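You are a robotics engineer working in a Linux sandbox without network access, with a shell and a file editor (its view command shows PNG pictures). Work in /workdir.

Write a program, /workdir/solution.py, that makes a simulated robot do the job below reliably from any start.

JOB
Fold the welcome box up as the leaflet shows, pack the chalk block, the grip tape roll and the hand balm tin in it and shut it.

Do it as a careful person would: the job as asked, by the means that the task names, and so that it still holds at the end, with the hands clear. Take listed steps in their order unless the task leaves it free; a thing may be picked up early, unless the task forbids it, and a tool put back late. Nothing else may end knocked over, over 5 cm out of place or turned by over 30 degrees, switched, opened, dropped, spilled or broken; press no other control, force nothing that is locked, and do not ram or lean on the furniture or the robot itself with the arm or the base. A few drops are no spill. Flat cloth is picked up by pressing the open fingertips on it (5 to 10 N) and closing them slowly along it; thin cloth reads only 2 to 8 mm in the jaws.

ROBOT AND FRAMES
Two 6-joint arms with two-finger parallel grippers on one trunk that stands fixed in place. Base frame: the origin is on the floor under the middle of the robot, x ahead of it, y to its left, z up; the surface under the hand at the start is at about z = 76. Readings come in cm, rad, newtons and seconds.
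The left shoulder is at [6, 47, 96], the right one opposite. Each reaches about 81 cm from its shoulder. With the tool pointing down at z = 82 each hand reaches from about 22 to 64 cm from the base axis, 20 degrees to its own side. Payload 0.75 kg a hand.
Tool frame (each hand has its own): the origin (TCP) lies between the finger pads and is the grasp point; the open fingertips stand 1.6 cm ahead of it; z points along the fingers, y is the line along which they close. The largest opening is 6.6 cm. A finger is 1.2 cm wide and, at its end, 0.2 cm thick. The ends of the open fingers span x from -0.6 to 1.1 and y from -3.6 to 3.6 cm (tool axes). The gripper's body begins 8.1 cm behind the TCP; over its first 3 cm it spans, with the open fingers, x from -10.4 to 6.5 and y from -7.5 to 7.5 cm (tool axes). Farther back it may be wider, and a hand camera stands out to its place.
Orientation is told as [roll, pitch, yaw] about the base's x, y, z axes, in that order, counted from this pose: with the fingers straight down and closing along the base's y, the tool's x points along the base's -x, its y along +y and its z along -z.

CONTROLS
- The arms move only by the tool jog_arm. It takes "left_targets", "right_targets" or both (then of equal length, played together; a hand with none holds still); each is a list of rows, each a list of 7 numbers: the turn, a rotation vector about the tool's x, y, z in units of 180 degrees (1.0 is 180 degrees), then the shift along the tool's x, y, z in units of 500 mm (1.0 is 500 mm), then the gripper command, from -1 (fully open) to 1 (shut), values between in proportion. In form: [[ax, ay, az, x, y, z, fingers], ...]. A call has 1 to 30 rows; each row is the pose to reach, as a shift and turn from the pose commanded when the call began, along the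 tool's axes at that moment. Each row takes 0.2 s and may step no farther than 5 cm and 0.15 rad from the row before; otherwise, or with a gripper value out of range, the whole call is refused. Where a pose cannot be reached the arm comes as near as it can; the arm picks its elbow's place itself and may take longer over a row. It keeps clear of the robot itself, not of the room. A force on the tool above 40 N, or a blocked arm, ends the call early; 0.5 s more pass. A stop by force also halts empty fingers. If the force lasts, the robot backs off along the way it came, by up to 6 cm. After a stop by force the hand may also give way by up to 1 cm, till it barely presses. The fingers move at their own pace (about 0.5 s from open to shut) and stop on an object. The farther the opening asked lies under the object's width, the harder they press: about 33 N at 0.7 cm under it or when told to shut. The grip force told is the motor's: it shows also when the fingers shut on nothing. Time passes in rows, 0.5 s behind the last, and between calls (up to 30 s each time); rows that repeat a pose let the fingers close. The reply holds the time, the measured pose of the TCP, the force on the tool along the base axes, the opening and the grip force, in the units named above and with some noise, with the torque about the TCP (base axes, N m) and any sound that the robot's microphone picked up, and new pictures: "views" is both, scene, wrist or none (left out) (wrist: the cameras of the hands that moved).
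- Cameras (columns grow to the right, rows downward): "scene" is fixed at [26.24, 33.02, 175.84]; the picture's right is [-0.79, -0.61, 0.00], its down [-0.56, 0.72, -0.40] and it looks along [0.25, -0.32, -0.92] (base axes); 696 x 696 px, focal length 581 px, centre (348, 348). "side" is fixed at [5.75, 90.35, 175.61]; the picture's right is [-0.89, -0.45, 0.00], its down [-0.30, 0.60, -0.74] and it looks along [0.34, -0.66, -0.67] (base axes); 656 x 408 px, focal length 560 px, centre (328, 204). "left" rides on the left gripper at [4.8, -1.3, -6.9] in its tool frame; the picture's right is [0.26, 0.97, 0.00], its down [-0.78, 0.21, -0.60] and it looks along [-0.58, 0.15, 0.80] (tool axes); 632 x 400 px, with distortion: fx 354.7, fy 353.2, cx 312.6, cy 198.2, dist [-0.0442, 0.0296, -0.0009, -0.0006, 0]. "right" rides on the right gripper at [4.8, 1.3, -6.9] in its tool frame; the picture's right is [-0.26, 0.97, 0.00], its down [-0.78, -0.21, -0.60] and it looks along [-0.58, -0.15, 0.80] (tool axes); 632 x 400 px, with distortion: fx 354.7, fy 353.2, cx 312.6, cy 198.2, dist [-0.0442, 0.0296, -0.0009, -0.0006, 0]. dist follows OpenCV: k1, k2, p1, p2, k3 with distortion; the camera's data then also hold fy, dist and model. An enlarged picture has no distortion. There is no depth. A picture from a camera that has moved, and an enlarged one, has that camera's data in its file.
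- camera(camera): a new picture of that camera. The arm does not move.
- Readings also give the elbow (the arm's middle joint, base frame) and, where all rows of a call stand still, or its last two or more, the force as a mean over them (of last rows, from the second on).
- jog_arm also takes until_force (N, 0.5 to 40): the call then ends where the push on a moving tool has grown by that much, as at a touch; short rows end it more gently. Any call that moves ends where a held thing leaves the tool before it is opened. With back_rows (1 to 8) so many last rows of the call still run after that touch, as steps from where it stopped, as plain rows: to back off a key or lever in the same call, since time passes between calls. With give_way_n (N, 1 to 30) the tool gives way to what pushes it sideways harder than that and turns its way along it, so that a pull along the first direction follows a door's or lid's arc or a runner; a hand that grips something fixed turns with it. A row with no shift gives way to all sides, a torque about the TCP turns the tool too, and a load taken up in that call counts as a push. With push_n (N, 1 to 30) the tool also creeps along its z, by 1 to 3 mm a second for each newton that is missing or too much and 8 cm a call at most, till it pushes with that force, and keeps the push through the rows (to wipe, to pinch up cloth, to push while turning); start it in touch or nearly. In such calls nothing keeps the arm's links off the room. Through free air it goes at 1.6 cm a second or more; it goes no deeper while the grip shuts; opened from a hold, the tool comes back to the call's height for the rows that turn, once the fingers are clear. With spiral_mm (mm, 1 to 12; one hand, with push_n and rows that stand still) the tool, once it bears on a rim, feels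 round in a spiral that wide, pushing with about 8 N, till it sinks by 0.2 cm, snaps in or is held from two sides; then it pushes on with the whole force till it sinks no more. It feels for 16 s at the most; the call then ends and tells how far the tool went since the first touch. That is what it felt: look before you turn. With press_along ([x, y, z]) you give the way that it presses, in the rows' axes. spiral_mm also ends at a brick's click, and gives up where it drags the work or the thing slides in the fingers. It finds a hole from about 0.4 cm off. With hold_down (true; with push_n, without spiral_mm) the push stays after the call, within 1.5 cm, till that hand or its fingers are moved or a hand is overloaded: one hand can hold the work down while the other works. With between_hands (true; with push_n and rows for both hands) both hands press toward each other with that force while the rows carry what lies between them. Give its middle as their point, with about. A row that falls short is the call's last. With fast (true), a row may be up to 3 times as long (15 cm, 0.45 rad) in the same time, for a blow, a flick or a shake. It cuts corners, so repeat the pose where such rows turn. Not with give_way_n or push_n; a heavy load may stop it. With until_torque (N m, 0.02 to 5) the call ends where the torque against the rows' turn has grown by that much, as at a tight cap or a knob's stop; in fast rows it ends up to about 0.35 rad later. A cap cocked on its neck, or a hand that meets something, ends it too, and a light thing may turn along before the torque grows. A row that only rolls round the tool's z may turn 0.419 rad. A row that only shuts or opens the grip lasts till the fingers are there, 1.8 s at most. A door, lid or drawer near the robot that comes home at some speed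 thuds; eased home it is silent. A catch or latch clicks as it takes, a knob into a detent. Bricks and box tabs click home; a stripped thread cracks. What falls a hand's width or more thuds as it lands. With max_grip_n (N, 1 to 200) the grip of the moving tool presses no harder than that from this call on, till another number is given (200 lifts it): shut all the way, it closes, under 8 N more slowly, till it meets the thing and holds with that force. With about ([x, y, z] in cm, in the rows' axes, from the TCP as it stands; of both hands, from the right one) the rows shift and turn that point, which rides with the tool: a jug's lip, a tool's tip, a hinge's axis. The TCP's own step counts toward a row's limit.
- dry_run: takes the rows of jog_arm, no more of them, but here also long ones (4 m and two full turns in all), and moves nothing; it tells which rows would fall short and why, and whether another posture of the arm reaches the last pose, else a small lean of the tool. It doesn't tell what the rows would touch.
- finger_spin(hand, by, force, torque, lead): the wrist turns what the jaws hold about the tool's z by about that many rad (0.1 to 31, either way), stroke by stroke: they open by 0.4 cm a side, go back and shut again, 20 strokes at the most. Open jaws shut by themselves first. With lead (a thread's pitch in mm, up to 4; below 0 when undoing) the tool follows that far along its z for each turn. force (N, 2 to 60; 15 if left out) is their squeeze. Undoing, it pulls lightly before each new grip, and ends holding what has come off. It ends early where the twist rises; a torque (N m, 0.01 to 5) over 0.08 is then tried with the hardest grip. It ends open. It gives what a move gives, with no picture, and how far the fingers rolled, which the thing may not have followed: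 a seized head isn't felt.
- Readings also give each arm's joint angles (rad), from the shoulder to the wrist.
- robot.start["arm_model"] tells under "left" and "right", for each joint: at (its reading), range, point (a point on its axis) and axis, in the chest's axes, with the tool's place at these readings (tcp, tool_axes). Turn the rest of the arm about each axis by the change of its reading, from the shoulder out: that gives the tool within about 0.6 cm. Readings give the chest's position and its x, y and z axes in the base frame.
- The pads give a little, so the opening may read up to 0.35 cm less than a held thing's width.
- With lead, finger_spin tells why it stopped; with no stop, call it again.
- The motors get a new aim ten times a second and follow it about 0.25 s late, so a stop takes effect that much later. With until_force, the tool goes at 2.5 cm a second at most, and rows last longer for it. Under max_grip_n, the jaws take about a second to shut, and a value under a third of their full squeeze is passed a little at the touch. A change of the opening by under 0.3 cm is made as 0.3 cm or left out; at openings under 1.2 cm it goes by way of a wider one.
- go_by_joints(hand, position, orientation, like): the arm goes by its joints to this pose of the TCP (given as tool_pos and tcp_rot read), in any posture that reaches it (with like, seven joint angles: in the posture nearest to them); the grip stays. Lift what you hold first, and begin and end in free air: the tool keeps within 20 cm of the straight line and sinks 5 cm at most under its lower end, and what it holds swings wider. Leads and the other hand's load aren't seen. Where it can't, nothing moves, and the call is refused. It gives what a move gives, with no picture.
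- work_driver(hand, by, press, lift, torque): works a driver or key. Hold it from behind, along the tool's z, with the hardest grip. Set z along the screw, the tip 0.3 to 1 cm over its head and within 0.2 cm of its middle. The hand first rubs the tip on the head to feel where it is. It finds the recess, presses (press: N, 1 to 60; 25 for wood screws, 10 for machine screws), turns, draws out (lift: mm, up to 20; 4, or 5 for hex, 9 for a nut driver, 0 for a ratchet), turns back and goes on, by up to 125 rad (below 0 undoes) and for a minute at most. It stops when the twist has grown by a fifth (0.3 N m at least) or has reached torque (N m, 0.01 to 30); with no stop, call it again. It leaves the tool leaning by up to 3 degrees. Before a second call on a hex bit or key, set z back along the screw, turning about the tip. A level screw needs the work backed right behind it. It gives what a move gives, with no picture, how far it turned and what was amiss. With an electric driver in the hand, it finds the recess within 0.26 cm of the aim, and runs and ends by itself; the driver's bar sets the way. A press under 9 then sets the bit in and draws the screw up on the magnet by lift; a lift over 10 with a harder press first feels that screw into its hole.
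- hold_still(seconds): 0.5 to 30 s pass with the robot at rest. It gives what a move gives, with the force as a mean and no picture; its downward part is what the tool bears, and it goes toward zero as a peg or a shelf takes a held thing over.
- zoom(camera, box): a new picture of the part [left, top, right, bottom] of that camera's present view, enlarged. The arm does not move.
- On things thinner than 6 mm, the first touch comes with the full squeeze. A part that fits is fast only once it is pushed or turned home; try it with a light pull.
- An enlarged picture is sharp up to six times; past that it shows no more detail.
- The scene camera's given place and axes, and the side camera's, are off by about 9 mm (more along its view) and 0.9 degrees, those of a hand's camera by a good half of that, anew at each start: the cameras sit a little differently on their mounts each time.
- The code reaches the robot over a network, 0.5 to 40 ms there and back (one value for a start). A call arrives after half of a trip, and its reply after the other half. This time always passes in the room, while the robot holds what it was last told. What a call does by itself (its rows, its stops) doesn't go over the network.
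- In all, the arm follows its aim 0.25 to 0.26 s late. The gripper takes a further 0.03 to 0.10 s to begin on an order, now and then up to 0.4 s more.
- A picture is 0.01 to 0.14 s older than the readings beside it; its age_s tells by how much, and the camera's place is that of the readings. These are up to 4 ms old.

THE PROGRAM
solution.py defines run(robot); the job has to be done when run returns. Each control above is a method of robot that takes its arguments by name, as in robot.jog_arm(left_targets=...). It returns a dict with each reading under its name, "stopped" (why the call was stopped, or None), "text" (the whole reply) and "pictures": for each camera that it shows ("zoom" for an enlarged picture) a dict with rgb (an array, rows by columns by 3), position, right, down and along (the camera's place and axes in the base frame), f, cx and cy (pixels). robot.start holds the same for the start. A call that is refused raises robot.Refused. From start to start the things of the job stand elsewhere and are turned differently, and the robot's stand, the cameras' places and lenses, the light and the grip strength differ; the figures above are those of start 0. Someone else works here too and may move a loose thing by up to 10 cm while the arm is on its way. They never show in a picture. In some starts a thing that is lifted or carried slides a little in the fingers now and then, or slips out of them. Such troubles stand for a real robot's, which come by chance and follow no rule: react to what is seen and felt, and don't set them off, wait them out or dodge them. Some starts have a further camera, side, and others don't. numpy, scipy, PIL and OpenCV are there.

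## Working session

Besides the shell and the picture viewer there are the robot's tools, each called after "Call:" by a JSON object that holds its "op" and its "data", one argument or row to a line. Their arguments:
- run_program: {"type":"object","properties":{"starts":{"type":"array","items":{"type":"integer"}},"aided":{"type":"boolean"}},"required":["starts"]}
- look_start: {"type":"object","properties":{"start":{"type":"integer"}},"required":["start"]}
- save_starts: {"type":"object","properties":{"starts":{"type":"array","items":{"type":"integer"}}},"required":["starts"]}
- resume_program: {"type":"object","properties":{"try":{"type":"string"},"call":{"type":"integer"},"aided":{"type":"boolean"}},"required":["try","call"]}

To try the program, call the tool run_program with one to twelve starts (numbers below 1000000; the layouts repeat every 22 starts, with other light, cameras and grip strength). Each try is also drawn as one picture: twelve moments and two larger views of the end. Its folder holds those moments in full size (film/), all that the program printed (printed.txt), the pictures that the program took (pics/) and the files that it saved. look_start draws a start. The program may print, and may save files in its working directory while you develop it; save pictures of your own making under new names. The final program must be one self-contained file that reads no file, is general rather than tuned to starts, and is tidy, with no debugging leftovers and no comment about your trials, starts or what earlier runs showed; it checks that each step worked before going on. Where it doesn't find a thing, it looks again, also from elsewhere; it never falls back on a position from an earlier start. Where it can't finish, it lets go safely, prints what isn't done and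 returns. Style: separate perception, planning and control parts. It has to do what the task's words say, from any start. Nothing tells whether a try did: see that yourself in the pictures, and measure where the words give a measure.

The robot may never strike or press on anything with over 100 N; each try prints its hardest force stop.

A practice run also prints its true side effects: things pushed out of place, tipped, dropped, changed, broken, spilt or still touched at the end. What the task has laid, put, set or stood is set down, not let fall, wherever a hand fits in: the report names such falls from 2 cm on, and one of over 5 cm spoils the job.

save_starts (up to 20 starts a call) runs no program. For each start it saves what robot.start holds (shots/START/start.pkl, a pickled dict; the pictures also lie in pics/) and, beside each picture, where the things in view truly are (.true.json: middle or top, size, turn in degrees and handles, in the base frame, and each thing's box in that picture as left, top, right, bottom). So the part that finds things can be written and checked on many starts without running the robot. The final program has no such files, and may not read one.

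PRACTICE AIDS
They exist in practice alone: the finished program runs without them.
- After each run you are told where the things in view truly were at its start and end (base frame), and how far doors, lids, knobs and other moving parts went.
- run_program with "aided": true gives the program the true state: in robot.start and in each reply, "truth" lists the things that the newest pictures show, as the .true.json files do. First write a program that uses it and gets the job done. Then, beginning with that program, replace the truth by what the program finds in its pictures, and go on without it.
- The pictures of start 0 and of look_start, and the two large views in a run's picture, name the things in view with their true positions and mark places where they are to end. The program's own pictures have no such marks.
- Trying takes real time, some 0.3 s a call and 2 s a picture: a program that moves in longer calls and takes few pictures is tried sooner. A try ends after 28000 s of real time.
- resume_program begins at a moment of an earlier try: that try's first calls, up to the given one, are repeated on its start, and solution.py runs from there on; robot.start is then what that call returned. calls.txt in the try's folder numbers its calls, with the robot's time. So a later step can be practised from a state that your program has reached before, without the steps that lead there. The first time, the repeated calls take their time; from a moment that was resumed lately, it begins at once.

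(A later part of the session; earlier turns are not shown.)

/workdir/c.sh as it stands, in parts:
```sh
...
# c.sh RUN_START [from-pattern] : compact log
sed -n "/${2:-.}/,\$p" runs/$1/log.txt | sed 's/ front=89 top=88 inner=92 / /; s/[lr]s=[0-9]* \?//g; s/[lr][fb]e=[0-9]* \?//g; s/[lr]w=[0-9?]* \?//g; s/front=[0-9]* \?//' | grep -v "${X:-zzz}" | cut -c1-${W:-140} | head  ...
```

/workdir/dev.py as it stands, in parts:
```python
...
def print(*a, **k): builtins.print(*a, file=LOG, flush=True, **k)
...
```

```bash
cd /workdir && cat d_hand.py; cat dev.py | head -120
```

```text
# ----------------------------------------------------------------------------------------------
# Control: moving one arm
# ----------------------------------------------------------------------------------------------

class Hand:
    """Moves the fingertips along steps, leading each joint by its sag, its dead band and its load."""

    def __init__(self, robot, name):
        self.robot, self.name, self.reply = robot, name, robot.start
        self.model = ArmModel(name, robot.start)
        self.q = self.model.read_joints(self.reply)
        self.aim, self.band, self.force, self.opening = None, np.zeros(6), np.zeros(3), OPEN
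        self.jarred, self.parked, self.clicks = False, False, 0

    @property
    def gap(self):
        return self.reply[self.name + '_grip_width']

    @property
    def squeeze(self):
        return self.reply[self.name + '_gripper_force']

    @property
    def meant(self):
        return Step(*self.model.tip(self.q), self.opening, self.force)

    @property
    def actual(self):
        return Step(*self.model.tip(self.model.read_joints(self.reply)), self.opening)

    @property
    def lag(self):
        return self.actual.tip - self.meant.tip

    def adopt(self, aim):
        """The robot now aims at this pose, and is where its readings say."""
        self.aim, self.q, self.force = aim, self.model.read_joints(self.reply), np.zeros(3)
        sag, band = self.model.slack(self.q)
        aimed = self.model.nominal_joints(*aim, near=self.q)
        self.band = np.zeros(6) if aimed is None else np.clip((aimed - self.q - sag) / band, -1, 1)

    def place_by_joints(self, tcp, axes):
        """Goes to a pose as the readings tell it, which also settles where the robot aims."""
        orientation = Rotation.from_matrix(axes @ DOWN).as_euler('xyz')
        self.reply = self.robot.go_by_joints(hand=self.name, position=tcp.tolist(), orientation=orientation.tolist())
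        self.adopt((tcp, axes))
        self.jarred = False

    def rows(self, steps, pace):
        """For each row: the pose to aim at, the opening, and the joints, dead bands and force that go with it."""
        model, rows = self.model, []
        last, q, band, force = self.meant, self.q, self.band, self.force
        for step in steps:
            twist = turn_vector(last.axes.T @ step.axes)
            count = math.ceil(max(norm(step.tip - last.tip) / pace, norm(twist) / min(0.11, 0.02 + pace / 10),
                                  norm(step.force - last.force) / 6, 1e-3))
            opening = last.opening if step.opening is None else step.opening
            for share in np.arange(1, count + 1) / count:
                new = model.joints(last.tip + share * (step.tip - last.tip), last.axes @ turn(share * twist), q)
                if new is None:
                    raise Trouble('the %s arm cannot reach' % self.name)
                push = last.force + share * (step.force - last.force)
                sag, width = model.slack(new)
                lead = model.wind_up(new, push)
                swung = np.clip(band + (new - q + 0.1 * (lead - model.wind_up(new, force))) / 4e-4, -1, 1)
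                if np.abs((swung - band) * width).max() > 0.012:
                    aim = q + model.slack(q)[0] + width * swung + model.wind_up(q, force)
                    rows.append((model.nominal(aim), rows[-1][1] if rows else self.opening, q, swung, force))
                q, band, force = new, swung, push
                rows.append((model.nominal(q + sag + width * band + lead), opening, q, band, force))
            last = step.using(opening)
        return rows

    def follow(self, steps, pace=1.0, wait=0, **options):
        """Plays the steps, about so many cm a row, then waits so many rows; tells whether nothing stopped them."""
        rows = self.rows(steps, pace)
        rows += rows[-1:] * wait
        for first in range(0, len(rows), 30):
            batch, (tcp, axes) = rows[first:first + 30], self.aim
            targets = [[*(turn_vector(axes.T @ to_axes) / np.pi).tolist(), *((to - tcp) @ axes / 50).tolist(),
                        float(np.clip(1 - 2 * opening / OPEN, -1, 1))] for (to, to_axes), opening, *_ in batch]
            self.reply = self.robot.jog_arm(**{self.name + '_targets': targets}, views='none', **options)
            self.aim, self.opening, self.q, self.band, self.force = batch[-1]
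            self.parked, self.clicks = False, self.clicks + self.reply['text'].count('click')
            if 'out of reach' in self.reply['text']:
                self.place_by_joints(*self.model.read_pose(self.reply))
                raise Trouble('the %s arm cannot reach' % self.name)
            if self.reply['stopped']:
                self.opening = self.opening if self.squeeze > 10 else self.gap
                q = self.model.read_joints(self.reply)
                self.adopt(self.model.nominal(q + self.model.slack(q)[0] * ('held thing' in self.reply['stopped'])))
                self.jarred = True
                return False
        return True

    def settle(self, step, most=1.2):
        """Leads the last step further, by so many cm at most, until the fingertips are as low as it asks or bear on something."""
        lead = 0.0
        for _ in range(4):
            short = self.actual.tip[2] - step.tip[2]
            if short < 0.1 or lead >= most or self.reply[self.name + '_wrist_force'][2] > 17:
                return
            lead = min(lead + short, most)
            self.follow([Step(step.tip - lead * UP, step.axes, step.opening, step.force)], pace=0.4, wait=1)

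    def grip(self, opening, wait=3, **options):
        return self.follow([self.meant.using(opening)], wait=wait, **options)

    def let_go(self, opening, distance=6.0):
        """Eases off, opens, and draws the fingers out along their length, even if a stop comes between."""
        here = self.actual
        eased = here.shifted((0.2 + abs(here.axes[2, 1]) * (opening - self.gap) / 2) * UP)
        for _ in range(4):
            if self.follow([eased, eased.using(opening)], wait=1) and self.follow(
                    [self.within_reach(eased.withdrawn(distance, opening))], pace=1.5):
                return
        raise Trouble('the %s hand is stuck' % self.name)

    def within_reach(self, step):
        """The step, drawn towards the shoulder by up to 10 cm if the arm needs that."""
        for _ in range(20):
            if ease(self.model, [step]) < 0:
                step = step.shifted(-0.5 * unit((step.tip - self.model.shoulder) * [1, 1, 0]))
        return step

    def way_to(self, goal, height):
        """Steps up to a height, across with the wrist turning the way that its joints allow, and down to the goal."""
        start = self.meant.using(force=np.zeros(3))
        end = self.model.joints(goal.tip, goal.axes)
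        if end is None:
            raise Trouble('the %s arm cannot reach' % self.name)
        first, last = start.tip + UP * max(height - start.tip[2], 0), goal.tip + UP * max(height - goal.tip[2], 0)
        steps = [Step(first, start.axes)]
        count = math.ceil(max(np.abs(end - self.q).max() / 0.3, norm(last - first) / 10, 1))
        for share in np.arange(1, count + 1) / count:
            tip, axes = self.model.tip(self.q + share * (end - self.q))
            tip[2] = first[2] + share * (last[2] - first[2])
            steps.append(Step(tip, axes, goal.opening))
        return [self.within_reach(step) for step in steps] + [goal]

    def travel(self, goal, height=TABLE + 9, **options):
        height = max(height, TABLE + 24) if self.parked else height
        if self.jarred:
            self.follow(self.way_to(goal, height)[:1], pace=2.0, wait=1)
            self.place_by_joints(*self.aim)
        return self.follow(self.way_to(goal, height), pace=3.5, **options)

    def park(self):
        """Rises, and goes to the side, out of the other arm's way and out of the scene camera's."""
        if not self.parked:
            if self.aim is not None and self.actual.tip[2] < TABLE + 24:
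                self.follow(self.way_to(self.meant, TABLE + 25)[:1], pace=3.0)
            self.place_by_joints(np.array([25.0, -72 * self.model.side, 106]), about(UP, -45 * self.model.side) @ DOWN)
            self.parked = True

# ---------------- development harness ----------------
import pickle, base64, zlib
np.set_printoptions(precision=2, suppress=True, linewidth=200)
TRUE = {'left side': 'left side', 'right side': 'right side', 'front wall': 'front', 'wall top': 'top', 'inner wall': 'inner',
        'back wall': 'back', 'lid': 'lid', 'lid flap': 'flap', 'left lid wing': 'left wing', 'right lid wing': 'right wing'}
SHORT = {n: (''.join(w[0] for w in n.split()) if ' ' in n else n) for n in FLAPS}
import builtins
LOG = open('log.txt', 'w')
def print(*a, **k): builtins.print(*a, file=LOG, flush=True, **k)
class Spy:
    def __init__(s, robot, n=0):
        s.t = 0; s.gaps = {}; s.r, s.start, s.Refused, s.n, s.last, s.log = robot, robot.start, robot.Refused, n, robot.start, []
    def __getattr__(s, k):
        f = getattr(s.r, k)
        def call(**kw):
            r = s.last = f(**kw); s.n += 1; s.t = r.get('t', s.t)
            if 'left_grip_width' in r: s.gaps = {a: b for a, b in r.items() if a not in ('pictures', 'truth', 'text')}
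            for l in r['text'].split('\n'):
                if not l.startswith(('t:', 'left_', 'right_', 'chest', 'left joints allow', 'right joints allow', 'stops so far')) and l.strip() and k not in ('camera', 'zoom'): print('  >>', s.n, l[:220])
            return r
        return call
def true_angles(r):
    return {TRUE.get(t['name'][12:], t['name'][12:]): t['now'] for t in r.get('truth', []) if 'now' in t and t['name'].startswith('welcome')}
def fmt(a): return ' '.join('%s=%.0f' % (SHORT[k], v) for k, v in a.items() if abs(v) > 1.5)
KEEP = [True]
_observe = Tracker.observe
def observe(self, view):
    self.drawing = None; camera = view.camera
    if KEEP[0]: pickle.dump((self.state, self.cover, self.strayed, self.loose, SPY.last, {h: m.__dict__ for h, m in self.models.items()}, SPY.gaps), open('o%03d.pkl' % SPY.n, 'wb'))
    def tip(): return (self.models[camera].tip(view.joints)[0] - self.box.origin) @ self.box.axes
    t0 = tip() if camera == 'right' else 0
    ok = _observe(self, view); moved = ' d%s' % (tip() - t0) if camera == 'right' else ''; im = view.rgb[:, :, ::-1].copy(); r = SPY.last
    if self.drawing:
        for u, s, m in zip(*self.drawing[:3]):
            if s: cv2.circle(im, (int(u[0] + .5), int(u[1] + .5)), 1, (0, 255, 0) if m else (0, 0, 255), -1)
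    cv2.imwrite('k%03d.jpg' % SPY.n, im)
    tb = [t for t in r.get('truth', []) if t['name'] == 'welcome box']
    print('%d t%.0f see %s %s %s' % (SPY.n, SPY.t, camera, ('ok' if ok else 'FAIL') + moved, np.sum(list(self.support.values()), 0)), self.state[self.POSE].round(1),
          ' '.join('%s=%.0f%s' % (SHORT[k], v, '?' if self.doubt(k) > 3 else '') for k, v in self.box.angles.items() if abs(v) > 1.5),
          *(['| true', tb[0]['centre'][:2], tb[0]['yaw'], 'tilt%s' % tb[0]['tilt'] if tb[0]['tilt'] else ''] if tb else []), fmt(true_angles(r)))
    return ok
Tracker.observe = observe
_follow = Hand.follow
VERBOSE = [True]
def follow(self, steps, pace=1.0, wait=0, **o):
    ok = _follow(self, steps, pace, wait, **o); r = self.reply
    SPY.log.append((self.name, self.q, self.band, self.force, self.aim, self.model.read_joints(r), r[self.name + '_wrist_force'], r[self.name + '_moment']))
    if VERBOSE[0] and pace < 3: print('   %d %s lag' % (SPY.n, self.name[0]), self.lag, 'F', r[self.name + '_wrist_force'], 'w', self.gap, 'gf', self.squeeze)
    return ok
Hand.follow = follow
def note(self, what, cam='left'):
    r = SPY.camera(camera=cam); cv2.imwrite('k%03d.jpg' % SPY.n, r['pictures'][cam]['rgb'][:, :, ::-1].copy())
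    tb = [t for t in r.get('truth', []) if t['name'] == 'welcome box']
    print('%d note %s' % (SPY.n, what), *([tb[0]['centre'], tb[0]['yaw'], tb[0]['tilt']] if tb else []), fmt(true_angles(r)))
Job.note = note
def overview(job, what='', rad=20):
    c = SPY.start['pictures']['scene'] if 'scene' in SPY.start.get('pictures', {}) else job.scene0
    X = job.box.at(0, 2, 3); P = picture_pose(c); l = (X - P[0]) @ P[1]; u = l[:2] / l[2] * c['f'] + c['cx']; k = c['f'] * rad / norm(X - c['position'])
    r = SPY.zoom(camera='scene', box=[int(max(0, u[0] - k)), int(max(0, u[1] - k)), int(min(696, u[0] + k)), int(min(696, u[1] + k))])
    cv2.imwrite('k%03d.jpg' % SPY.n, r['pictures']['zoom']['rgb'][:, :, ::-1].copy())
    print('%d over %s' % (SPY.n, what), fmt(true_angles(r)))
def save(job, tag):
    keep = [(o, o.robot) for o in (job, job.left, job.right)]
    for o, _ in keep: o.robot = None
    reps = job.left.reply, job.right.reply
    for h in (job.left, job.right): h.reply = {k: v for k, v in h.reply.items() if k not in ('pictures', 'truth')}
    job.tracker.drawing = None
    def plain(o): return {k: ({n: (*g.place, g.yaw) for n, g in v.items()} if k == 'goods' else v) for k, v in o.__dict__.items() if k not in ('model', 'models', 'left', 'right', 'tracker', 'robot') and not callable(v)}
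    pickle.dump([plain(o) for o in (job, job.left, job.right, job.left.model, job.right.model, job.tracker)], open('s%03d.pkl' % SPY.n, 'wb'))
    for o, r in keep: o.robot = r
    job.left.reply, job.right.reply = reps
    if tag: print('== SAVED', SPY.n, tag)
def begin(robot):
    global SPY
    SPY = Spy(robot, globals().get('RESUME_AT', 0))
    if 'RESUME' not in globals():
        job = Job(SPY); job.scene0 = {k: v for k, v in robot.start['pictures']['scene'].items() if k != 'rgb'}; return job
    objs = [c.__new__(c) for c in (Job, Hand, Hand, ArmModel, ArmModel, Tracker)]
    for o, d in zip(objs, pickle.loads(zlib.decompress(base64.b64decode(RESUME)))): o.__dict__.update(d)
    job, l, r, lm, rm, tr = objs
    job.left, job.right, job.tracker, l.model, r.model, tr.models = l, r, tr, lm, rm, {'left': lm, 'right': rm}
    job.robot = l.robot = r.robot = SPY
    for h in (l, r): h.__dict__.setdefault('jarred', False); h.__dict__.setdefault('parked', False); h.__dict__.setdefault('clicks', 0)
    job.goods = {n: Good(n, *v) for n, v in job.__dict__.get('goods', {}).items()}
    tr.__dict__.setdefault('locked', ()); job.__dict__.setdefault('fallen', set())
    t = truth_box(job); off = {k: round(v - job.box.angles[k]) for k, v in t.angles.items() if abs(v - job.box.angles[k]) > 6 and k not in ('top', 'inner')}
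    print('resume off', t.origin - job.box.origin, round(t.yaw - job.box.yaw), off)
    if not globals().get('LAX') and (off or norm(t.origin - job.box.origin) > 1.8): raise SystemExit('diverged')
    return job
_run = run
def whole(job):
    global Job
    cls = Job; Job = lambda robot: job
    try: _run(job.robot)
    finally: Job = cls
def run(robot):
    job = begin(robot)
    try: trial(job)
    except Exception:
        import traceback; print(traceback.format_exc()[-900:])
    finally: pickle.dump(SPY.log, open('log.pkl', 'wb'))
def probe(job, jaws, n, tag=''):
    hand = job.left; a, m = hand.actual, hand.meant
    r = SPY.camera(camera='left'); cv2.imwrite('k%03d.jpg' % SPY.n, r['pictures']['left']['rgb'][:, :, ::-1].copy())
    t = [t for t in r['truth'] if t['name'] == 'welcome box']; c = np.array(t[0]['centre']) if t else np.zeros(3)
    if not hasattr(jaws, 'c0'): jaws.c0 = c
    y = a.axes[:, 1] * np.sign(a.axes[:, 1] @ jaws.out); A = a.tip - y * hand.gap / 2 - jaws.pivot; B = a.tip + y * hand.gap / 2 - jaws.pivot
    print('  %d %s A %.2f %.2f B %.2f %.2f tl %.1f w %.2f/%.2f gf %.1f Fz %.0f box %.1f' % (SPY.n, tag, A @ jaws.out, A[2] + .15, B @ jaws.out, B[2] + .15,
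          np.degrees(turn_vector(a.axes @ m.axes.T) @ jaws.axis), hand.gap, hand.opening, hand.squeeze, hand.reply['left_wrist_force'][2], (c - jaws.c0) @ jaws.out), fmt({k: v for k, v in true_angles(r).items() if k in n}))

def truth_box(job):
    """the true box in the estimate's frame (dev only)"""
    ang, tb = {}, None
    for cam in ('scene', 'left'):
        r = SPY.camera(camera=cam); ang.update(true_angles(r))
        tb = next((t for t in r.get('truth', []) if t['name'] == 'welcome box'), tb)
    return Box(tb['centre'][0] + 0.8, tb['centre'][1], tb['yaw'], {**job.box.angles, **ang})
def resync(job):
    for h in (job.left, job.right):
```

```bash
cd /workdir && for d in runs/090_start* runs/089_start*; do echo "$d: $(sed -n '/STAGE fold_front/,/STAGE roll_over/p' $d/log.txt | grep 'note bent' | sed 's/.*note bent to \([0-9]*\).*\] \(-\?[0-9.]*\) 0/\1 y\2/' | sed 's/[lr]s=[0-9]* \?//g; s/[lr][fb]e=[0-9]* \?//g; s/inner=/i/; s/top=/t/; s/front=/f/' | tr '\n' '|')"; done | cut -c6-260
```

```text
090_start100: 58 y13.0 i36 t28 |72 y13.0 i43 t34 |84 y13.0 i50 t41 |172 y13.0 i130 t53 |57 y11.0 i100 f53 t71 |69 y12.0 f78 i58 t36 |
090_start101: 57 y-1.0 i16 t45 |74 y-1.0 i15 t60 |94 y-1.0 i14 t84 |172 y-2.0 i4 t72 |57 y-2.0 f59 i3 t86 |80 y-2.0 f77 t58 i3 |
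090_start102: 58 y-7.0 i15 t46 |72 y-6.0 i12 t62 |95 y-6.0 i10 t88 |172 y-7.0 t73 |172 y-7.0 i8 t158 |57 y-7.0 f59 t93 |77 y-7.0 f78 t77 |
090_start103: 58 y-4.0 i15 t45 |72 y-4.0 i12 t61 |83 y-4.0 i10 t74 |172 y-4.0 t70 |172 y-2.0 i8 t158 |57 y-2.0 f59 t92 |77 y-2.0 f77 t76 |
090_start104: 58 y1.0 i16 t44 |74 y1.0 i16 t60 |87 y1.0 i14 t81 |172 y2.0 t70 i5 |172 y1.0 i11 t157 |57 y1.0 i3 f57 t92 |88 y1.0 f89 t69 i4 |
090_start105: 58 y-5.0 i16 t44 |72 y-4.0 i15 t58 |86 y-4.0 i13 t79 |172 y-5.0 t70 i5 |172 y-5.0 i11 t157 |57 y-5.0 i3 f59 t91 |84 y-4.0 f85 t71 i3 |
090_start106: 57 y-4.0 i15 t46 |71 y-4.0 i12 t61 |95 y-3.0 i7 t92 |172 y-3.0 t77 |57 y-3.0 f61 t88 |81 y-3.0 f84 t61 |92 y-3.0 f89 t60 |
090_start107: 57 y-2.0 i15 t46 |72 y-2.0 i12 t64 |83 y-2.0 i10 t78 |172 y-3.0 t74 |172 y-4.0 i9 t158 |57 y-4.0 f59 t93 |84 y-3.0 f78 t72 |92 y-4.0 f88 t71 |
090_start108: 58 y-6.0 i15 t45 |71 y-6.0 i12 t61 |79 y-6.0 i10 t74 |172 y-7.0 t70 |172 y-7.0 i8 t158 |57 y-8.0 f60 t94 |84 y-8.0 f59 t78 |92 y-8.0 f88 t72 |
090_start109: 58 y6.0 i15 t46 |72 y6.0 i12 t64 |172 y5.0 t70 |172 y6.0 i9 t158 |57 y6.0 f59 t94 |77 y6.0 f84 t74 |
090_start81: 57 y1.0 i16 t46 |71 y1.0 i15 t58 |95 y1.0 i12 t87 |172 y1.0 t73 i4 |57 y0.0 f62 i3 t83 |80 y1.0 f70 t62 i3 |92 y1.0 f88 t59 i3 |
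090_start99: 57 y0.0 i16 t45 |74 y0.0 i15 t60 |84 y0.0 i14 t76 |172 y0.0 i5 t67 |172 y-1.0 i7 t158 |57 y-1.0 i3 f60 t91 |92 y-1.0 f86 t69 i2 |
089_start81: 58 y1.0 i16 t46 |75 y1.0 i15 t62 |90 y1.0 i13 t79 |172 y0.0 t71 i4 |172 y0.0 i8 t158 |57 y-1.0 i2 f60 t92 |80 y-1.0 f70 t74 i2 |92 y-1.0 f88 t70 i2 |
089_start85: 57 y2.0 i15 t46 |72 y2.0 t26 |83 y2.0 i11 t77 |172 y2.0 t71 |172 y1.0 i8 t158 |57 y1.0 f60 t93 |80 y1.0 f85 t73 |
089_start88: 57 y-2.0 i15 t46 |71 y-2.0 i12 t64 |98 y-2.0 i10 t92 |172 y-2.0 t159 |57 y-2.0 f60 t93 |80 y-2.0 f83 t74 |92 y-2.0 f91 t69 |
089_start90: 58 y1.0 i15 t48 |72 y1.0 i12 t62 |83 y1.0 i10 t75 |172 y0.0 t70 |172 y0.0 i8 t158 |57 y0.0 f60 t94 |68 y0.0 f72 t79 |92 y0.0 f87 t72 |
089_start91: 57 y0.0 i15 t46 |71 y0.0 i12 t61 |78 y1.0 i10 t76 |172 y0.0 t74 |172 y0.0 i8 t158 |57 y0.0 f59 t93 |80 y0.0 f80 t75 |
089_start92: 58 y1.0 i15 t46 |71 y1.0 i12 t62 |87 y1.0 i7 t78 |172 y1.0 t74 |172 y1.0 i8 t158 |57 y0.0 f60 t93 |76 y-1.0 f40 t84 |92 y-1.0 f91 t71 |
089_start93: 58 y3.0 i15 t47 |72 y4.0 t25 |79 y3.0 i11 t72 |172 y3.0 t70 |172 y2.0 i8 t158 |57 y2.0 f58 t94 |77 y2.0 f71 t76 |92 y1.0 f88 t70 |
089_start94: 57 y-8.0 i15 t46 |71 y-8.0 i12 t64 |83 y-7.0 i10 t82 |172 y-7.0 t115 |172 y-7.0 i10 t158 |57 y-7.0 f59 t93 |73 y-7.0 f74 t78 |92 y-7.0 f90 t69 |
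089_start95: 57 y2.0 i15 t47 |72 y3.0 t27 |84 y3.0 i11 t78 |172 y2.0 t66 |172 y2.0 i6 t158 |57 y1.0 f60 t93 |81 y2.0 f81 t75 |
089_start96: 58 y0.0 i15 t46 |72 y0.0 i12 t64 |86 y0.0 i10 t82 |172 y0.0 t74 |172 y0.0 i9 t158 |57 y-1.0 f59 t93 |81 y0.0 f83 t73 |
089_start97: 57 y0.0 i15 t47 |72 y0.0 i12 t61 |87 y0.0 i10 t80 |172 y0.0 t70 |172 y0.0 i6 t158 |57 y-1.0 f59 t94 |81 y0.0 f80 t76 |92 y-1.0 f86 t72 |
089_start98: 57 y-7.0 i16 t43 |72 y-7.0 i15 t60 |92 y-7.0 i13 t83 |172 y-7.0 i5 t158 |57 y-8.0 i2 f60 t90 |88 y-8.0 f82 t73 i3 |
```

```bash
cd /workdir && cat a_geo.py | sed -n 1,200p
```

```text
"""Fold the welcome box, pack the chalk block, the grip tape roll and the hand balm tin, and shut it."""
import contextlib
import itertools
import math

import cv2
import numpy as np
from scipy.spatial.transform import Rotation

# ----------------------------------------------------------------------------------------------
# Geometry (cm, degrees unless a name says otherwise)
# ----------------------------------------------------------------------------------------------

UP = np.array([0.0, 0.0, 1.0])
TABLE = 76.0
CARD = 0.3


class Trouble(Exception):
    """A step can't be done."""


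def sind(a):
    return math.sin(math.radians(a))


def cosd(a):
    return math.cos(math.radians(a))


def atan2d(y, x):
    return math.degrees(math.atan2(y, x))


def wrap(a):
    return (a + 180) % 360 - 180


def norm(v):
    return float(np.linalg.norm(v))


def unit(v):
    return np.asarray(v, float) / norm(v)


def heading(a):
    return np.array([cosd(a), sind(a), 0.0])


def turn(vector):
    return cv2.Rodrigues(np.array(vector, float))[0]


def turn_vector(matrix):
    return Rotation.from_matrix(matrix).as_rotvec()


def about(axis, degrees):
    return turn(np.asarray(axis, float) * math.radians(degrees))


def axes_from(z, x):
    z = unit(z)
    x = unit(np.asarray(x, float) - z * (z @ x))
    return np.column_stack([x, np.cross(z, x), z])


def within(polygon, points):
    """Which of the points lie inside the polygon."""
    a = np.asarray(polygon, float)
    b = np.roll(a, -1, 0)
    x, y = points[:, :1], points[:, 1:2]
    rise = np.where(b[:, 1] == a[:, 1], 1.0, b[:, 1] - a[:, 1])
    crossed = ((a[:, 1] > y) != (b[:, 1] > y)) & (x < a[:, 0] + (y - a[:, 1]) * (b[:, 0] - a[:, 0]) / rise)
    return crossed.sum(1) % 2 == 1


# ----------------------------------------------------------------------------------------------
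# Model of the box: x to its right, y towards the lid, the origin under the middle of the base
# ----------------------------------------------------------------------------------------------

def mirrored(half):
    return half + [(-x, y) for x, y in reversed(half)]


def blank_pattern():
    """name: (parent, middle of its crease, the way outward, outline), as the blank lies flat."""
    panels = {
        'base': (None, None, None, mirrored([(8.65, -7.16), (8.65, 7.16)])),
        'front': ('base', (0, -7.16), (0, -1), mirrored([(8.8, -7.16), (8.8, -11.47)])),
        'top': ('front', (0, -11.47), (0, -1), mirrored([(8.4, -11.47), (8.4, -12.14)])),
        'inner': ('top', (0, -12.14), (0, -1), mirrored(
            [(8.4, -12.14), (8.1, -16.22), (6.5, -16.22), (6.33, -16.52), (3.2, -16.52), (3.05, -16.22)])),
        'back': ('base', (0, 7.16), (0, 1), mirrored([(8.65, 7.16), (8.65, 11.47)])),
        'lid': ('back', (0, 11.47), (0, 1), mirrored([(8.3, 11.47), (8.3, 24.8)])),
        'flap': ('lid', (0, 24.8), (0, 1), mirrored([(7.73, 24.8), (6.58, 28.26)])),
    }
    right = {
        'side': ('base', (8.65, 0), (1, 0), [(8.65, -6.9), (12.96, -6.9), (12.96, 6.9), (8.65, 6.9)]),
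        'front ear': ('side', (10.9, -6.83), (0, -1),
                      [(9.0, -6.83), (9.0, -12.39), (11.77, -12.39), (12.78, -10.4), (12.78, -6.83)]),
        'back ear': ('side', (10.9, 6.83), (0, 1),
                     [(9.0, 6.83), (9.0, 11.85), (11.8, 11.85), (12.78, 9.85), (12.78, 6.83)]),
        'wing': ('lid', (8.22, 19), (1, 0), [(8.22, 24.05), (11.73, 22.75), (11.73, 15.9), (11.02, 14.55),
                                            (10.33, 13.46), (9.66, 12.73), (8.95, 12.23), (8.22, 12.1)]),
    }
    for side, s in (('left ', -1), ('right ', 1)):
        for name, (parent, (hx, hy), (ox, oy), outline) in right.items():
            parent = side + parent if parent == 'side' else parent
            panels[side + name] = (parent, (s * hx, hy), (s * ox, oy), [(s * x, y) for x, y in outline])
    return panels


PANELS = blank_pattern()
FLAPS = [name for name in PANELS if name != 'base']


def lineage(name):
    """The flaps whose creases carry this panel, itself included."""
    return [] if name == 'base' else lineage(PANELS[name][0]) + [name]


def carried_by(flaps):
    return [name for name in PANELS if set(flaps) & set(lineage(name))]


class Box:
    """Where the blank lies and how far each crease is bent (0 is flat, 90 is done)."""

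    def __init__(self, x, y, yaw, angles=None):
        self.origin, self.yaw = np.array([x, y, TABLE]), float(yaw)
        self.axes = about(UP, yaw)
        self.angles = {**dict.fromkeys(FLAPS, 0.0), **(angles or {})}
        self._placings = {'base': (self.axes, self.origin)}

    @property
    def height(self):
        return max(self.on(name, x, y)[2] for name, panel in PANELS.items() for x, y in panel[3]) + CARD / 2

    @property
    def closure(self):
        """How far the lid has turned: 180 is shut."""
        return self.angles['back'] + self.angles['lid']

    def bent(self, angles):
        return Box(*self.origin[:2], self.yaw, {**self.angles, **angles})

    def moved(self, x, y, yaw):
        return Box(x, y, yaw, self.angles)

    def at(self, x, y, z=0.0):
        return self.origin + self.axes @ np.array([x, y, z], float)

    def placing(self, name):
        """The rotation and the shift that take a point of the flat pattern into the base frame."""
        if name not in self._placings:
            parent, crease, outward, _ = PANELS[name]
            axes, shift = self.placing(parent)
            fold = about([outward[1], -outward[0], 0], self.angles[name])
            pivot = np.array([*crease, CARD / 2])
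            self._placings[name] = axes @ fold, shift + axes @ (pivot - fold @ pivot)
        return self._placings[name]

    def on(self, name, x, y, z=CARD / 2):
        axes, shift = self.placing(name)
        return shift + axes @ np.array([x, y, z], float)

    def crease(self, name):
        """A flap's crease: its middle, its axis, and the way that the flap points when it is unbent."""
        parent, crease, outward, _ = PANELS[name]
        axes, _ = self.placing(parent)
        return self.on(parent, *crease), axes @ [outward[1], -outward[0], 0], axes @ [*outward, 0]


# ----------------------------------------------------------------------------------------------
# Model of the goods
# ----------------------------------------------------------------------------------------------

CHALK, ROLL, TIN = 'chalk block', 'grip tape roll', 'hand balm tin'
BOARD = 0.9


def circle(radius):
    return [(radius * cosd(a), radius * sind(a)) for a in range(0, 360, 15)]


class Good:
    """A thing to be packed: the place under its middle, how it is turned, and how far it has tumbled over that way."""

    SHAPES = {CHALK: (mirrored([(2.5, -2.0), (2.5, 2.0)]), 2.8), ROLL: (circle(2.25), 2.5), TIN: (circle(2.35), 2.4)}

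    def __init__(self, name, x, y, z, yaw=0.0, tumble=0):
        self.name, self.place, self.yaw, self.tumble = name, np.array([x, y, z], float), yaw, tumble

    @property
    def on_rim(self):
        return self.tumble == 90

    @property
```

```bash
cd /workdir && sed -n "/STAGE fold_front/,/STAGE roll_over/p" runs/090_start100/log.txt | head -24 | cut -c1-150; echo; sed -n "/STAGE fold_front/,/STAGE roll_over/p" runs/090_start104/log.txt | head -12 | cut -c1-150; ls runs/090_start100 | head -30; cat sheet.py
```

```text
== STAGE fold_front 175 t416
   177 l lag [ 0.16 -0.09  0.07] F [13.2, -20.0, 24.1] w 6.56 gf 0.0
   178 l lag [0.11 0.13 0.05] F [2.6, -10.5, 22.2] w 6.56 gf 8.7
   179 l lag [ 0.24 -0.12 -0.04] F [3.1, -13.9, 36.2] w 5.64 gf 7.3
180 note bent to 58 [37.1, 32.4, 76.2] 13.0 0 inner=36 top=28 rfe=68 lfe=76 rs=66 ls=77 rbe=78 lbe=70
   181 l lag [0.19 0.41 0.02] F [-10.3, 7.4, 18.7] w 6.24 gf 0.0
   182 l lag [ 0.03 -0.11 -0.01] F [-1.6, -0.1, -7.7] w 6.59 gf 0.0
   183 l lag [ 0.05 -0.05  0.04] F [-0.5, -1.1, -7.8] w 6.59 gf 0.0
185 t443 see left ok [154 157] [37.6 32.4 12.3] top=16 ls=78 lfe=77 lbe=71? rs=67 rfe=69 rbe=77 | true [37.0, 32.6] 13.0  lfe=76 ls=77 top=9 rfe=68 in
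187 t448 see left ok [124 132] [37.5 32.4 12.3] top=17 ls=78 lfe=77 lbe=71? rs=67 rfe=69 rbe=78 | true [37.0, 32.6] 13.0  rfe=68 lfe=76 rs=66 ls=77 to
   189 l lag [-0.08 -0.12  0.09] F [2.6, -3.1, 5.1] w 6.59 gf 0.0
   190 l lag [-0.17  0.08  0.06] F [7.1, -6.1, 18.5] w 5.94 gf 9.3
   191 l lag [-0.06 -0.11 -0.16] F [1.1, -4.0, 28.2] w 4.7 gf 0.0
   192 l lag [-0.06 -0.1  -0.17] F [-1.2, -3.9, 28.8] w 4.7 gf 0.1
193 note bent to 72 [37.0, 32.6, 76.2] 13.0 0 inner=43 top=34 lfe=76 rfe=68 ls=77 rs=66 rbe=78 lbe=70
   195 l lag [ 0.11 -0.16  0.04] F [-10.3, 5.7, 12.3] w 5.45 gf 3.3
   196 l lag [ 0.08 -0.1   0.16] F [-1.1, -0.1, -7.9] w 6.21 gf 0.1
   197 l lag [-0.08 -0.12 -0.11] F [-3.5, 1.5, -7.6] w 6.21 gf 0.0
199 t480 see left ok [151 154] [37.6 32.7 12.2] top=26 ls=77 lfe=76 lbe=71? rs=67 rfe=68 rbe=78 | true [37.0, 33.0] 13.0  lfe=76 ls=77 inner=18 top=13
   201 l lag [ 0.17 -0.08 -0.12] F [2.6, -2.6, 5.4] w 6.59 gf 0.1
   202 l lag [0.11 0.14 0.08] F [3.5, -3.2, 19.0] w 5.81 gf 0.0
   203 l lag [ 0.18  0.15 -0.12] F [0.5, -0.4, 30.8] w 4.4 gf 0.0
   204 l lag [ 0.17  0.15 -0.12] F [-0.5, -0.9, 30.5] w 4.4 gf 0.0
205 note bent to 84 [37.0, 32.9, 76.2] 13.0 0 inner=50 top=41 rfe=68 lfe=76 rs=66 ls=77 rbe=78 lbe=70

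== STAGE fold_front 177 t443
   179 l lag [-0.   -0.1  -0.04] F [9.9, -17.8, 18.8] w 6.58 gf 0.0
   180 l lag [ 0.01  0.   -0.05] F [0.7, -9.6, 17.3] w 6.54 gf 8.4
   181 l lag [ 0.01 -0.17 -0.2 ] F [-2.3, -11.7, 32.7] w 5.74 gf 8.9
182 note bent to 58 [38.9, 30.7, 76.2] 1.0 0 inner=16 top=44 rfe=69 lfe=73 rs=67 ls=75 rbe=77 lbe=72
   183 l lag [ 0.23  0.68 -0.1 ] F [-7.1, 7.3, 13.2] w 6.16 gf 0.0
   184 l lag [-0.08  0.15  0.06] F [10.9, -7.3, -8.3] w 6.61 gf 0.1
   185 l lag [-0.06 -0.08 -0.06] F [-0.7, -0.3, -7.8] w 6.61 gf 0.0
187 t470 see left ok [133 137] [38.7 32.3  0.8] top=18 ls=76 lfe=74 lbe=73? rs=67 rfe=69 rbe=77 | true [38.9, 32.1] 1.0  lfe=73 inner=2 top=18 ls=75 r
   189 l lag [ 0.09 -0.19  0.07] F [3.2, -2.3, 4.8] w 6.61 gf 0.0
   190 l lag [ 0.03  0.04 -0.06] F [6.6, -7.6, 15.2] w 5.95 gf 9.3
   191 l lag [ 0.05 -0.12 -0.23] F [3.1, -7.2, 25.4] w 4.79 gf 3.2
calls.txt
film
film.png
k003.jpg
k005.jpg
k007.jpg
k010.jpg
k012.jpg
k014.jpg
k017.jpg
k019.jpg
k024.jpg
k029.jpg
k035.jpg
k041.jpg
k049.jpg
k055.jpg
k061.jpg
k069.jpg
k075.jpg
k081.jpg
k086.jpg
k092.jpg
k097.jpg
k102.jpg
k104.jpg
k109.jpg
k115.jpg
k117.jpg
k123.jpg
import glob, cv2, numpy as np, os, sys
d=sys.argv[1]; lo=int(sys.argv[2]) if len(sys.argv)>2 else 0; hi=int(sys.argv[3]) if len(sys.argv)>3 else 9999; w=int(sys.argv[4]) if len(sys.argv)>4 else 200
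ps=[p for p in sorted(glob.glob('runs/%s/pics/*.png'%d), key=lambda p:int(os.path.basename(p).split('_')[0])) if lo<=int(os.path.basename(p).split('_')[0])<=hi]
T=[]
for p in ps:
    im=cv2.resize(cv2.imread(p),(w,w*400//632), interpolation=cv2.INTER_AREA); im=np.clip(im*1.3,0,255).astype('u1')
    cv2.putText(im,os.path.basename(p)[:5],(2,12),0,0.45,(0,255,255),1); T.append(im)
n=1600//w
while len(T)%n: T.append(np.zeros_like(T[0]))
cv2.imwrite('v/m.png',np.vstack([np.hstack(T[i:i+n]) for i in range(0,len(T),n)])); print(len(ps))
```

```bash
cd /workdir && python3 -c "
import cv2,numpy as np
a=[cv2.imread('runs/090_start100/k%d.jpg'%n) for n in (180,185,193)]
b=[cv2.imread('runs/090_start104/k%d.jpg'%n) for n in (182,187,193)]
import glob
print([x is None for x in a+b])
b=[x if x is not None else np.zeros_like(a[0]) for x in b]
im=np.vstack([np.hstack(a),np.hstack(b)])
cv2.imwrite('v/m.png',np.clip(cv2.resize(im,None,fx=.85,fy=.85)*1.3,0,255).astype('u1'))
"
```

```text
[False, False, False, False, False, False]
```

View /workdir/v/m.png

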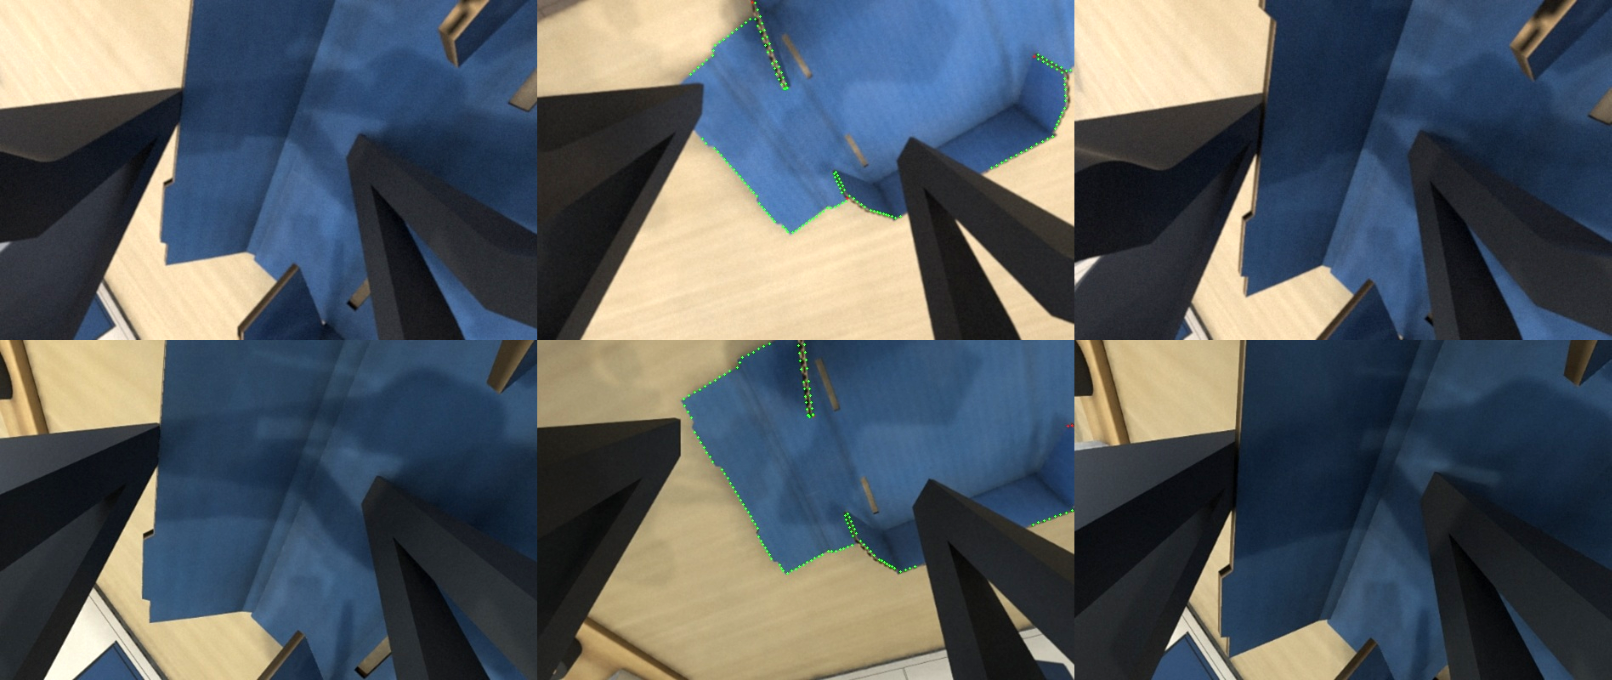

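```bash
cd /workdir && sed -n "/STAGE roll_over/,\$p" runs/090_start100/log.txt | grep -v " lag \| see " | sed 's/[lr]s=[0-9]* \?//g; s/[lr][b]e=[0-9]* \?//g' | cut -c1-150 | head -40; echo;  sed -n "/STAGE roll_over/,/STAGE fold_lid/p" runs/090_start104/log.txt | grep -v " lag \| see " | sed 's/[lr]s=[0-9]* \?//g; s/[lr][b]e=[0-9]* \?//g' | cut -c1-150 | head -20
```

```text
== STAGE roll_over 266 t655
305 note held [39.8, 22.5, 76.1] 4.0 0 inner=64 front=85 rfe=88 top=33 lfe=88 
308 note pressing [39.9, 22.5, 76.1] 4.0 0 inner=93 front=88 rfe=89 top=23 lfe=89 
312 note above [39.9, 21.7, 76.2] 5.0 0 lfe=89 top=36 inner=88 front=87 rfe=89 
314 note wide [39.9, 21.7, 76.2] 5.0 0 inner=87 top=38 lfe=89 front=87 rfe=89 
316 note on it [39.6, 22.1, 76.1] 8.0 0 inner=88 top=38 lfe=89 rfe=89 front=87 
  >> 319 stopped in row 3 (left hand): the held thing left the tool; the commanded pose is now the measured one
  >> 320 stopped in row 3 (left hand): the held thing left the tool; the commanded pose is now the measured one
323 note down [40.0, 22.5, 76.1] 3.0 0 inner=99 front=87 rfe=89 top=42 lfe=89 
329 note squeezed 0.81 [40.1, 22.5, 76.2] 4.0 0 front=91 inner=120 rfe=90 top=60 lfe=90 
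348 note squeezed 2.65 [33.7, 21.9, 76.5] 2.0 2 front=87 inner=122 rfe=89 top=21 lfe=89 
359 note squeezed 0.00 [33.4, 23.6, 76.1] 3.0 0 rfe=79 inner=79 top=31 front=51 lfe=82 
370 note squeezed 0.00 [33.9, 24.1, 76.2] 1.0 1 inner=141 top=40 rfe=69 lfe=77 
381 note squeezed 0.00 [32.4, 25.3, 76.2] -2.0 0 rfe=69 inner=84 top=21 front=15 lfe=77 
413 note held [39.7, 22.3, 76.1] 5.0 0 front=62 inner=76 top=21 rfe=93 lfe=82 
  >> 415 stopped in row 19 (left hand): the held thing left the tool; the commanded pose is now the measured one
416 note pressing [39.6, 22.4, 76.1] 5.0 0 front=74 top=22 inner=75 rfe=111 lfe=85 
420 note above [39.6, 23.2, 76.1] 6.0 0 lfe=77 inner=76 front=32 top=22 rfe=69 
422 note wide [39.6, 23.2, 76.1] 6.0 0 lfe=77 inner=76 rfe=69 top=22 front=32 
424 note on it [39.6, 23.2, 76.1] 6.0 0 inner=76 lfe=77 rfe=69 top=22 front=32 
441 note held [39.6, 23.1, 76.1] 6.0 0 front=84 inner=69 top=21 rfe=110 lfe=88 
444 note pressing [39.6, 23.1, 76.1] 6.0 0 front=92 top=20 rfe=119 inner=74 lfe=95 
448 note above [39.6, 23.1, 76.1] 6.0 0 lfe=94 top=20 inner=80 rfe=120 front=91 
450 note wide [39.6, 23.1, 76.1] 6.0 0 top=21 inner=82 lfe=94 front=91 rfe=120 
452 note on it [39.5, 22.7, 76.1] 7.0 0 inner=106 top=18 lfe=89 rfe=89 front=89 
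  >> 454 stopped in row 3 (left hand): the held thing left the tool; the commanded pose is now the measured one
  >> 455 stopped in row 3 (left hand): the held thing left the tool; the commanded pose is now the measured one
  >> 456 stopped in row 4 (left hand): the held thing left the tool; the commanded pose is now the measured one
459 note down [39.9, 25.7, 76.1] 3.0 0 front=52 top=20 rfe=79 inner=84 lfe=82 
469 note squeezed 0.30 [40.0, 24.4, 76.1] 5.0 0 front=84 rfe=87 inner=23 lfe=88 
  >> 471 stopped in row 1 (left hand): the held thing left the tool; the commanded pose is now the measured one
488 note TROUBLE the tabs do not click home [39.5, 22.0, 76.2] 4.0 0 inner=50 lfe=81 top=13 front=50 rfe=73
531 note held [39.5, 22.2, 76.1] 4.0 0 front=86 rfe=88 top=17 inner=50 lfe=89 
534 note pressing [39.5, 22.2, 76.1] 4.0 0 inner=93 rfe=89 front=89 top=16 lfe=89 
538 note above [39.7, 21.5, 76.2] 5.0 0 lfe=89 top=28 inner=95 front=88 rfe=89 
540 note wide [39.7, 21.5, 76.2] 5.0 0 inner=94 top=29 lfe=89 front=88 rfe=89 
542 note on it [39.3, 21.8, 76.1] 8.0 0 inner=94 top=30 rfe=89 lfe=89 front=88 
  >> 545 stopped in row 3 (left hand): the held thing left the tool; the commanded pose is now the measured one
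549 note down [40.2, 22.5, 76.4] 1.0 2 front=88 inner=117 rfe=89 top=21 lfe=89 
561 note squeezed 2.62 [40.5, 22.5, 76.4] 0.0 2 front=89 inner=127 rfe=90 top=19 lfe=90 back=-2 

== STAGE roll_over 259 t655
298 note held [40.3, 21.5, 76.1] 6.0 0 rfe=104 inner=4 front=84 top=71 lfe=103 
301 note pressing [40.3, 21.5, 76.1] 6.0 0 inner=20 rfe=90 top=98 front=87 lfe=90 
305 note above [40.5, 20.2, 76.1] 9.0 0 lfe=89 top=98 inner=12 front=87 rfe=89 
307 note wide [40.5, 20.2, 76.1] 9.0 0 inner=12 top=98 front=87 rfe=89 lfe=89 
309 note on it [39.9, 20.7, 76.1] 14.0 0 top=98 inner=16 front=87 rfe=90 lfe=90 
  >> 313 stopped in row 3 (left hand): the held thing left the tool; the commanded pose is now the measured one
316 note down [39.8, 21.3, 76.1] 13.0 0 inner=48 front=88 rfe=90 top=98 lfe=90 
322 note squeezed 0.80 [40.7, 21.6, 76.2] 6.0 0 front=90 inner=104 rfe=90 top=76 lfe=90 
  >> 323 heard: click, click
== STAGE fold_lid_flaps 331 t816
```

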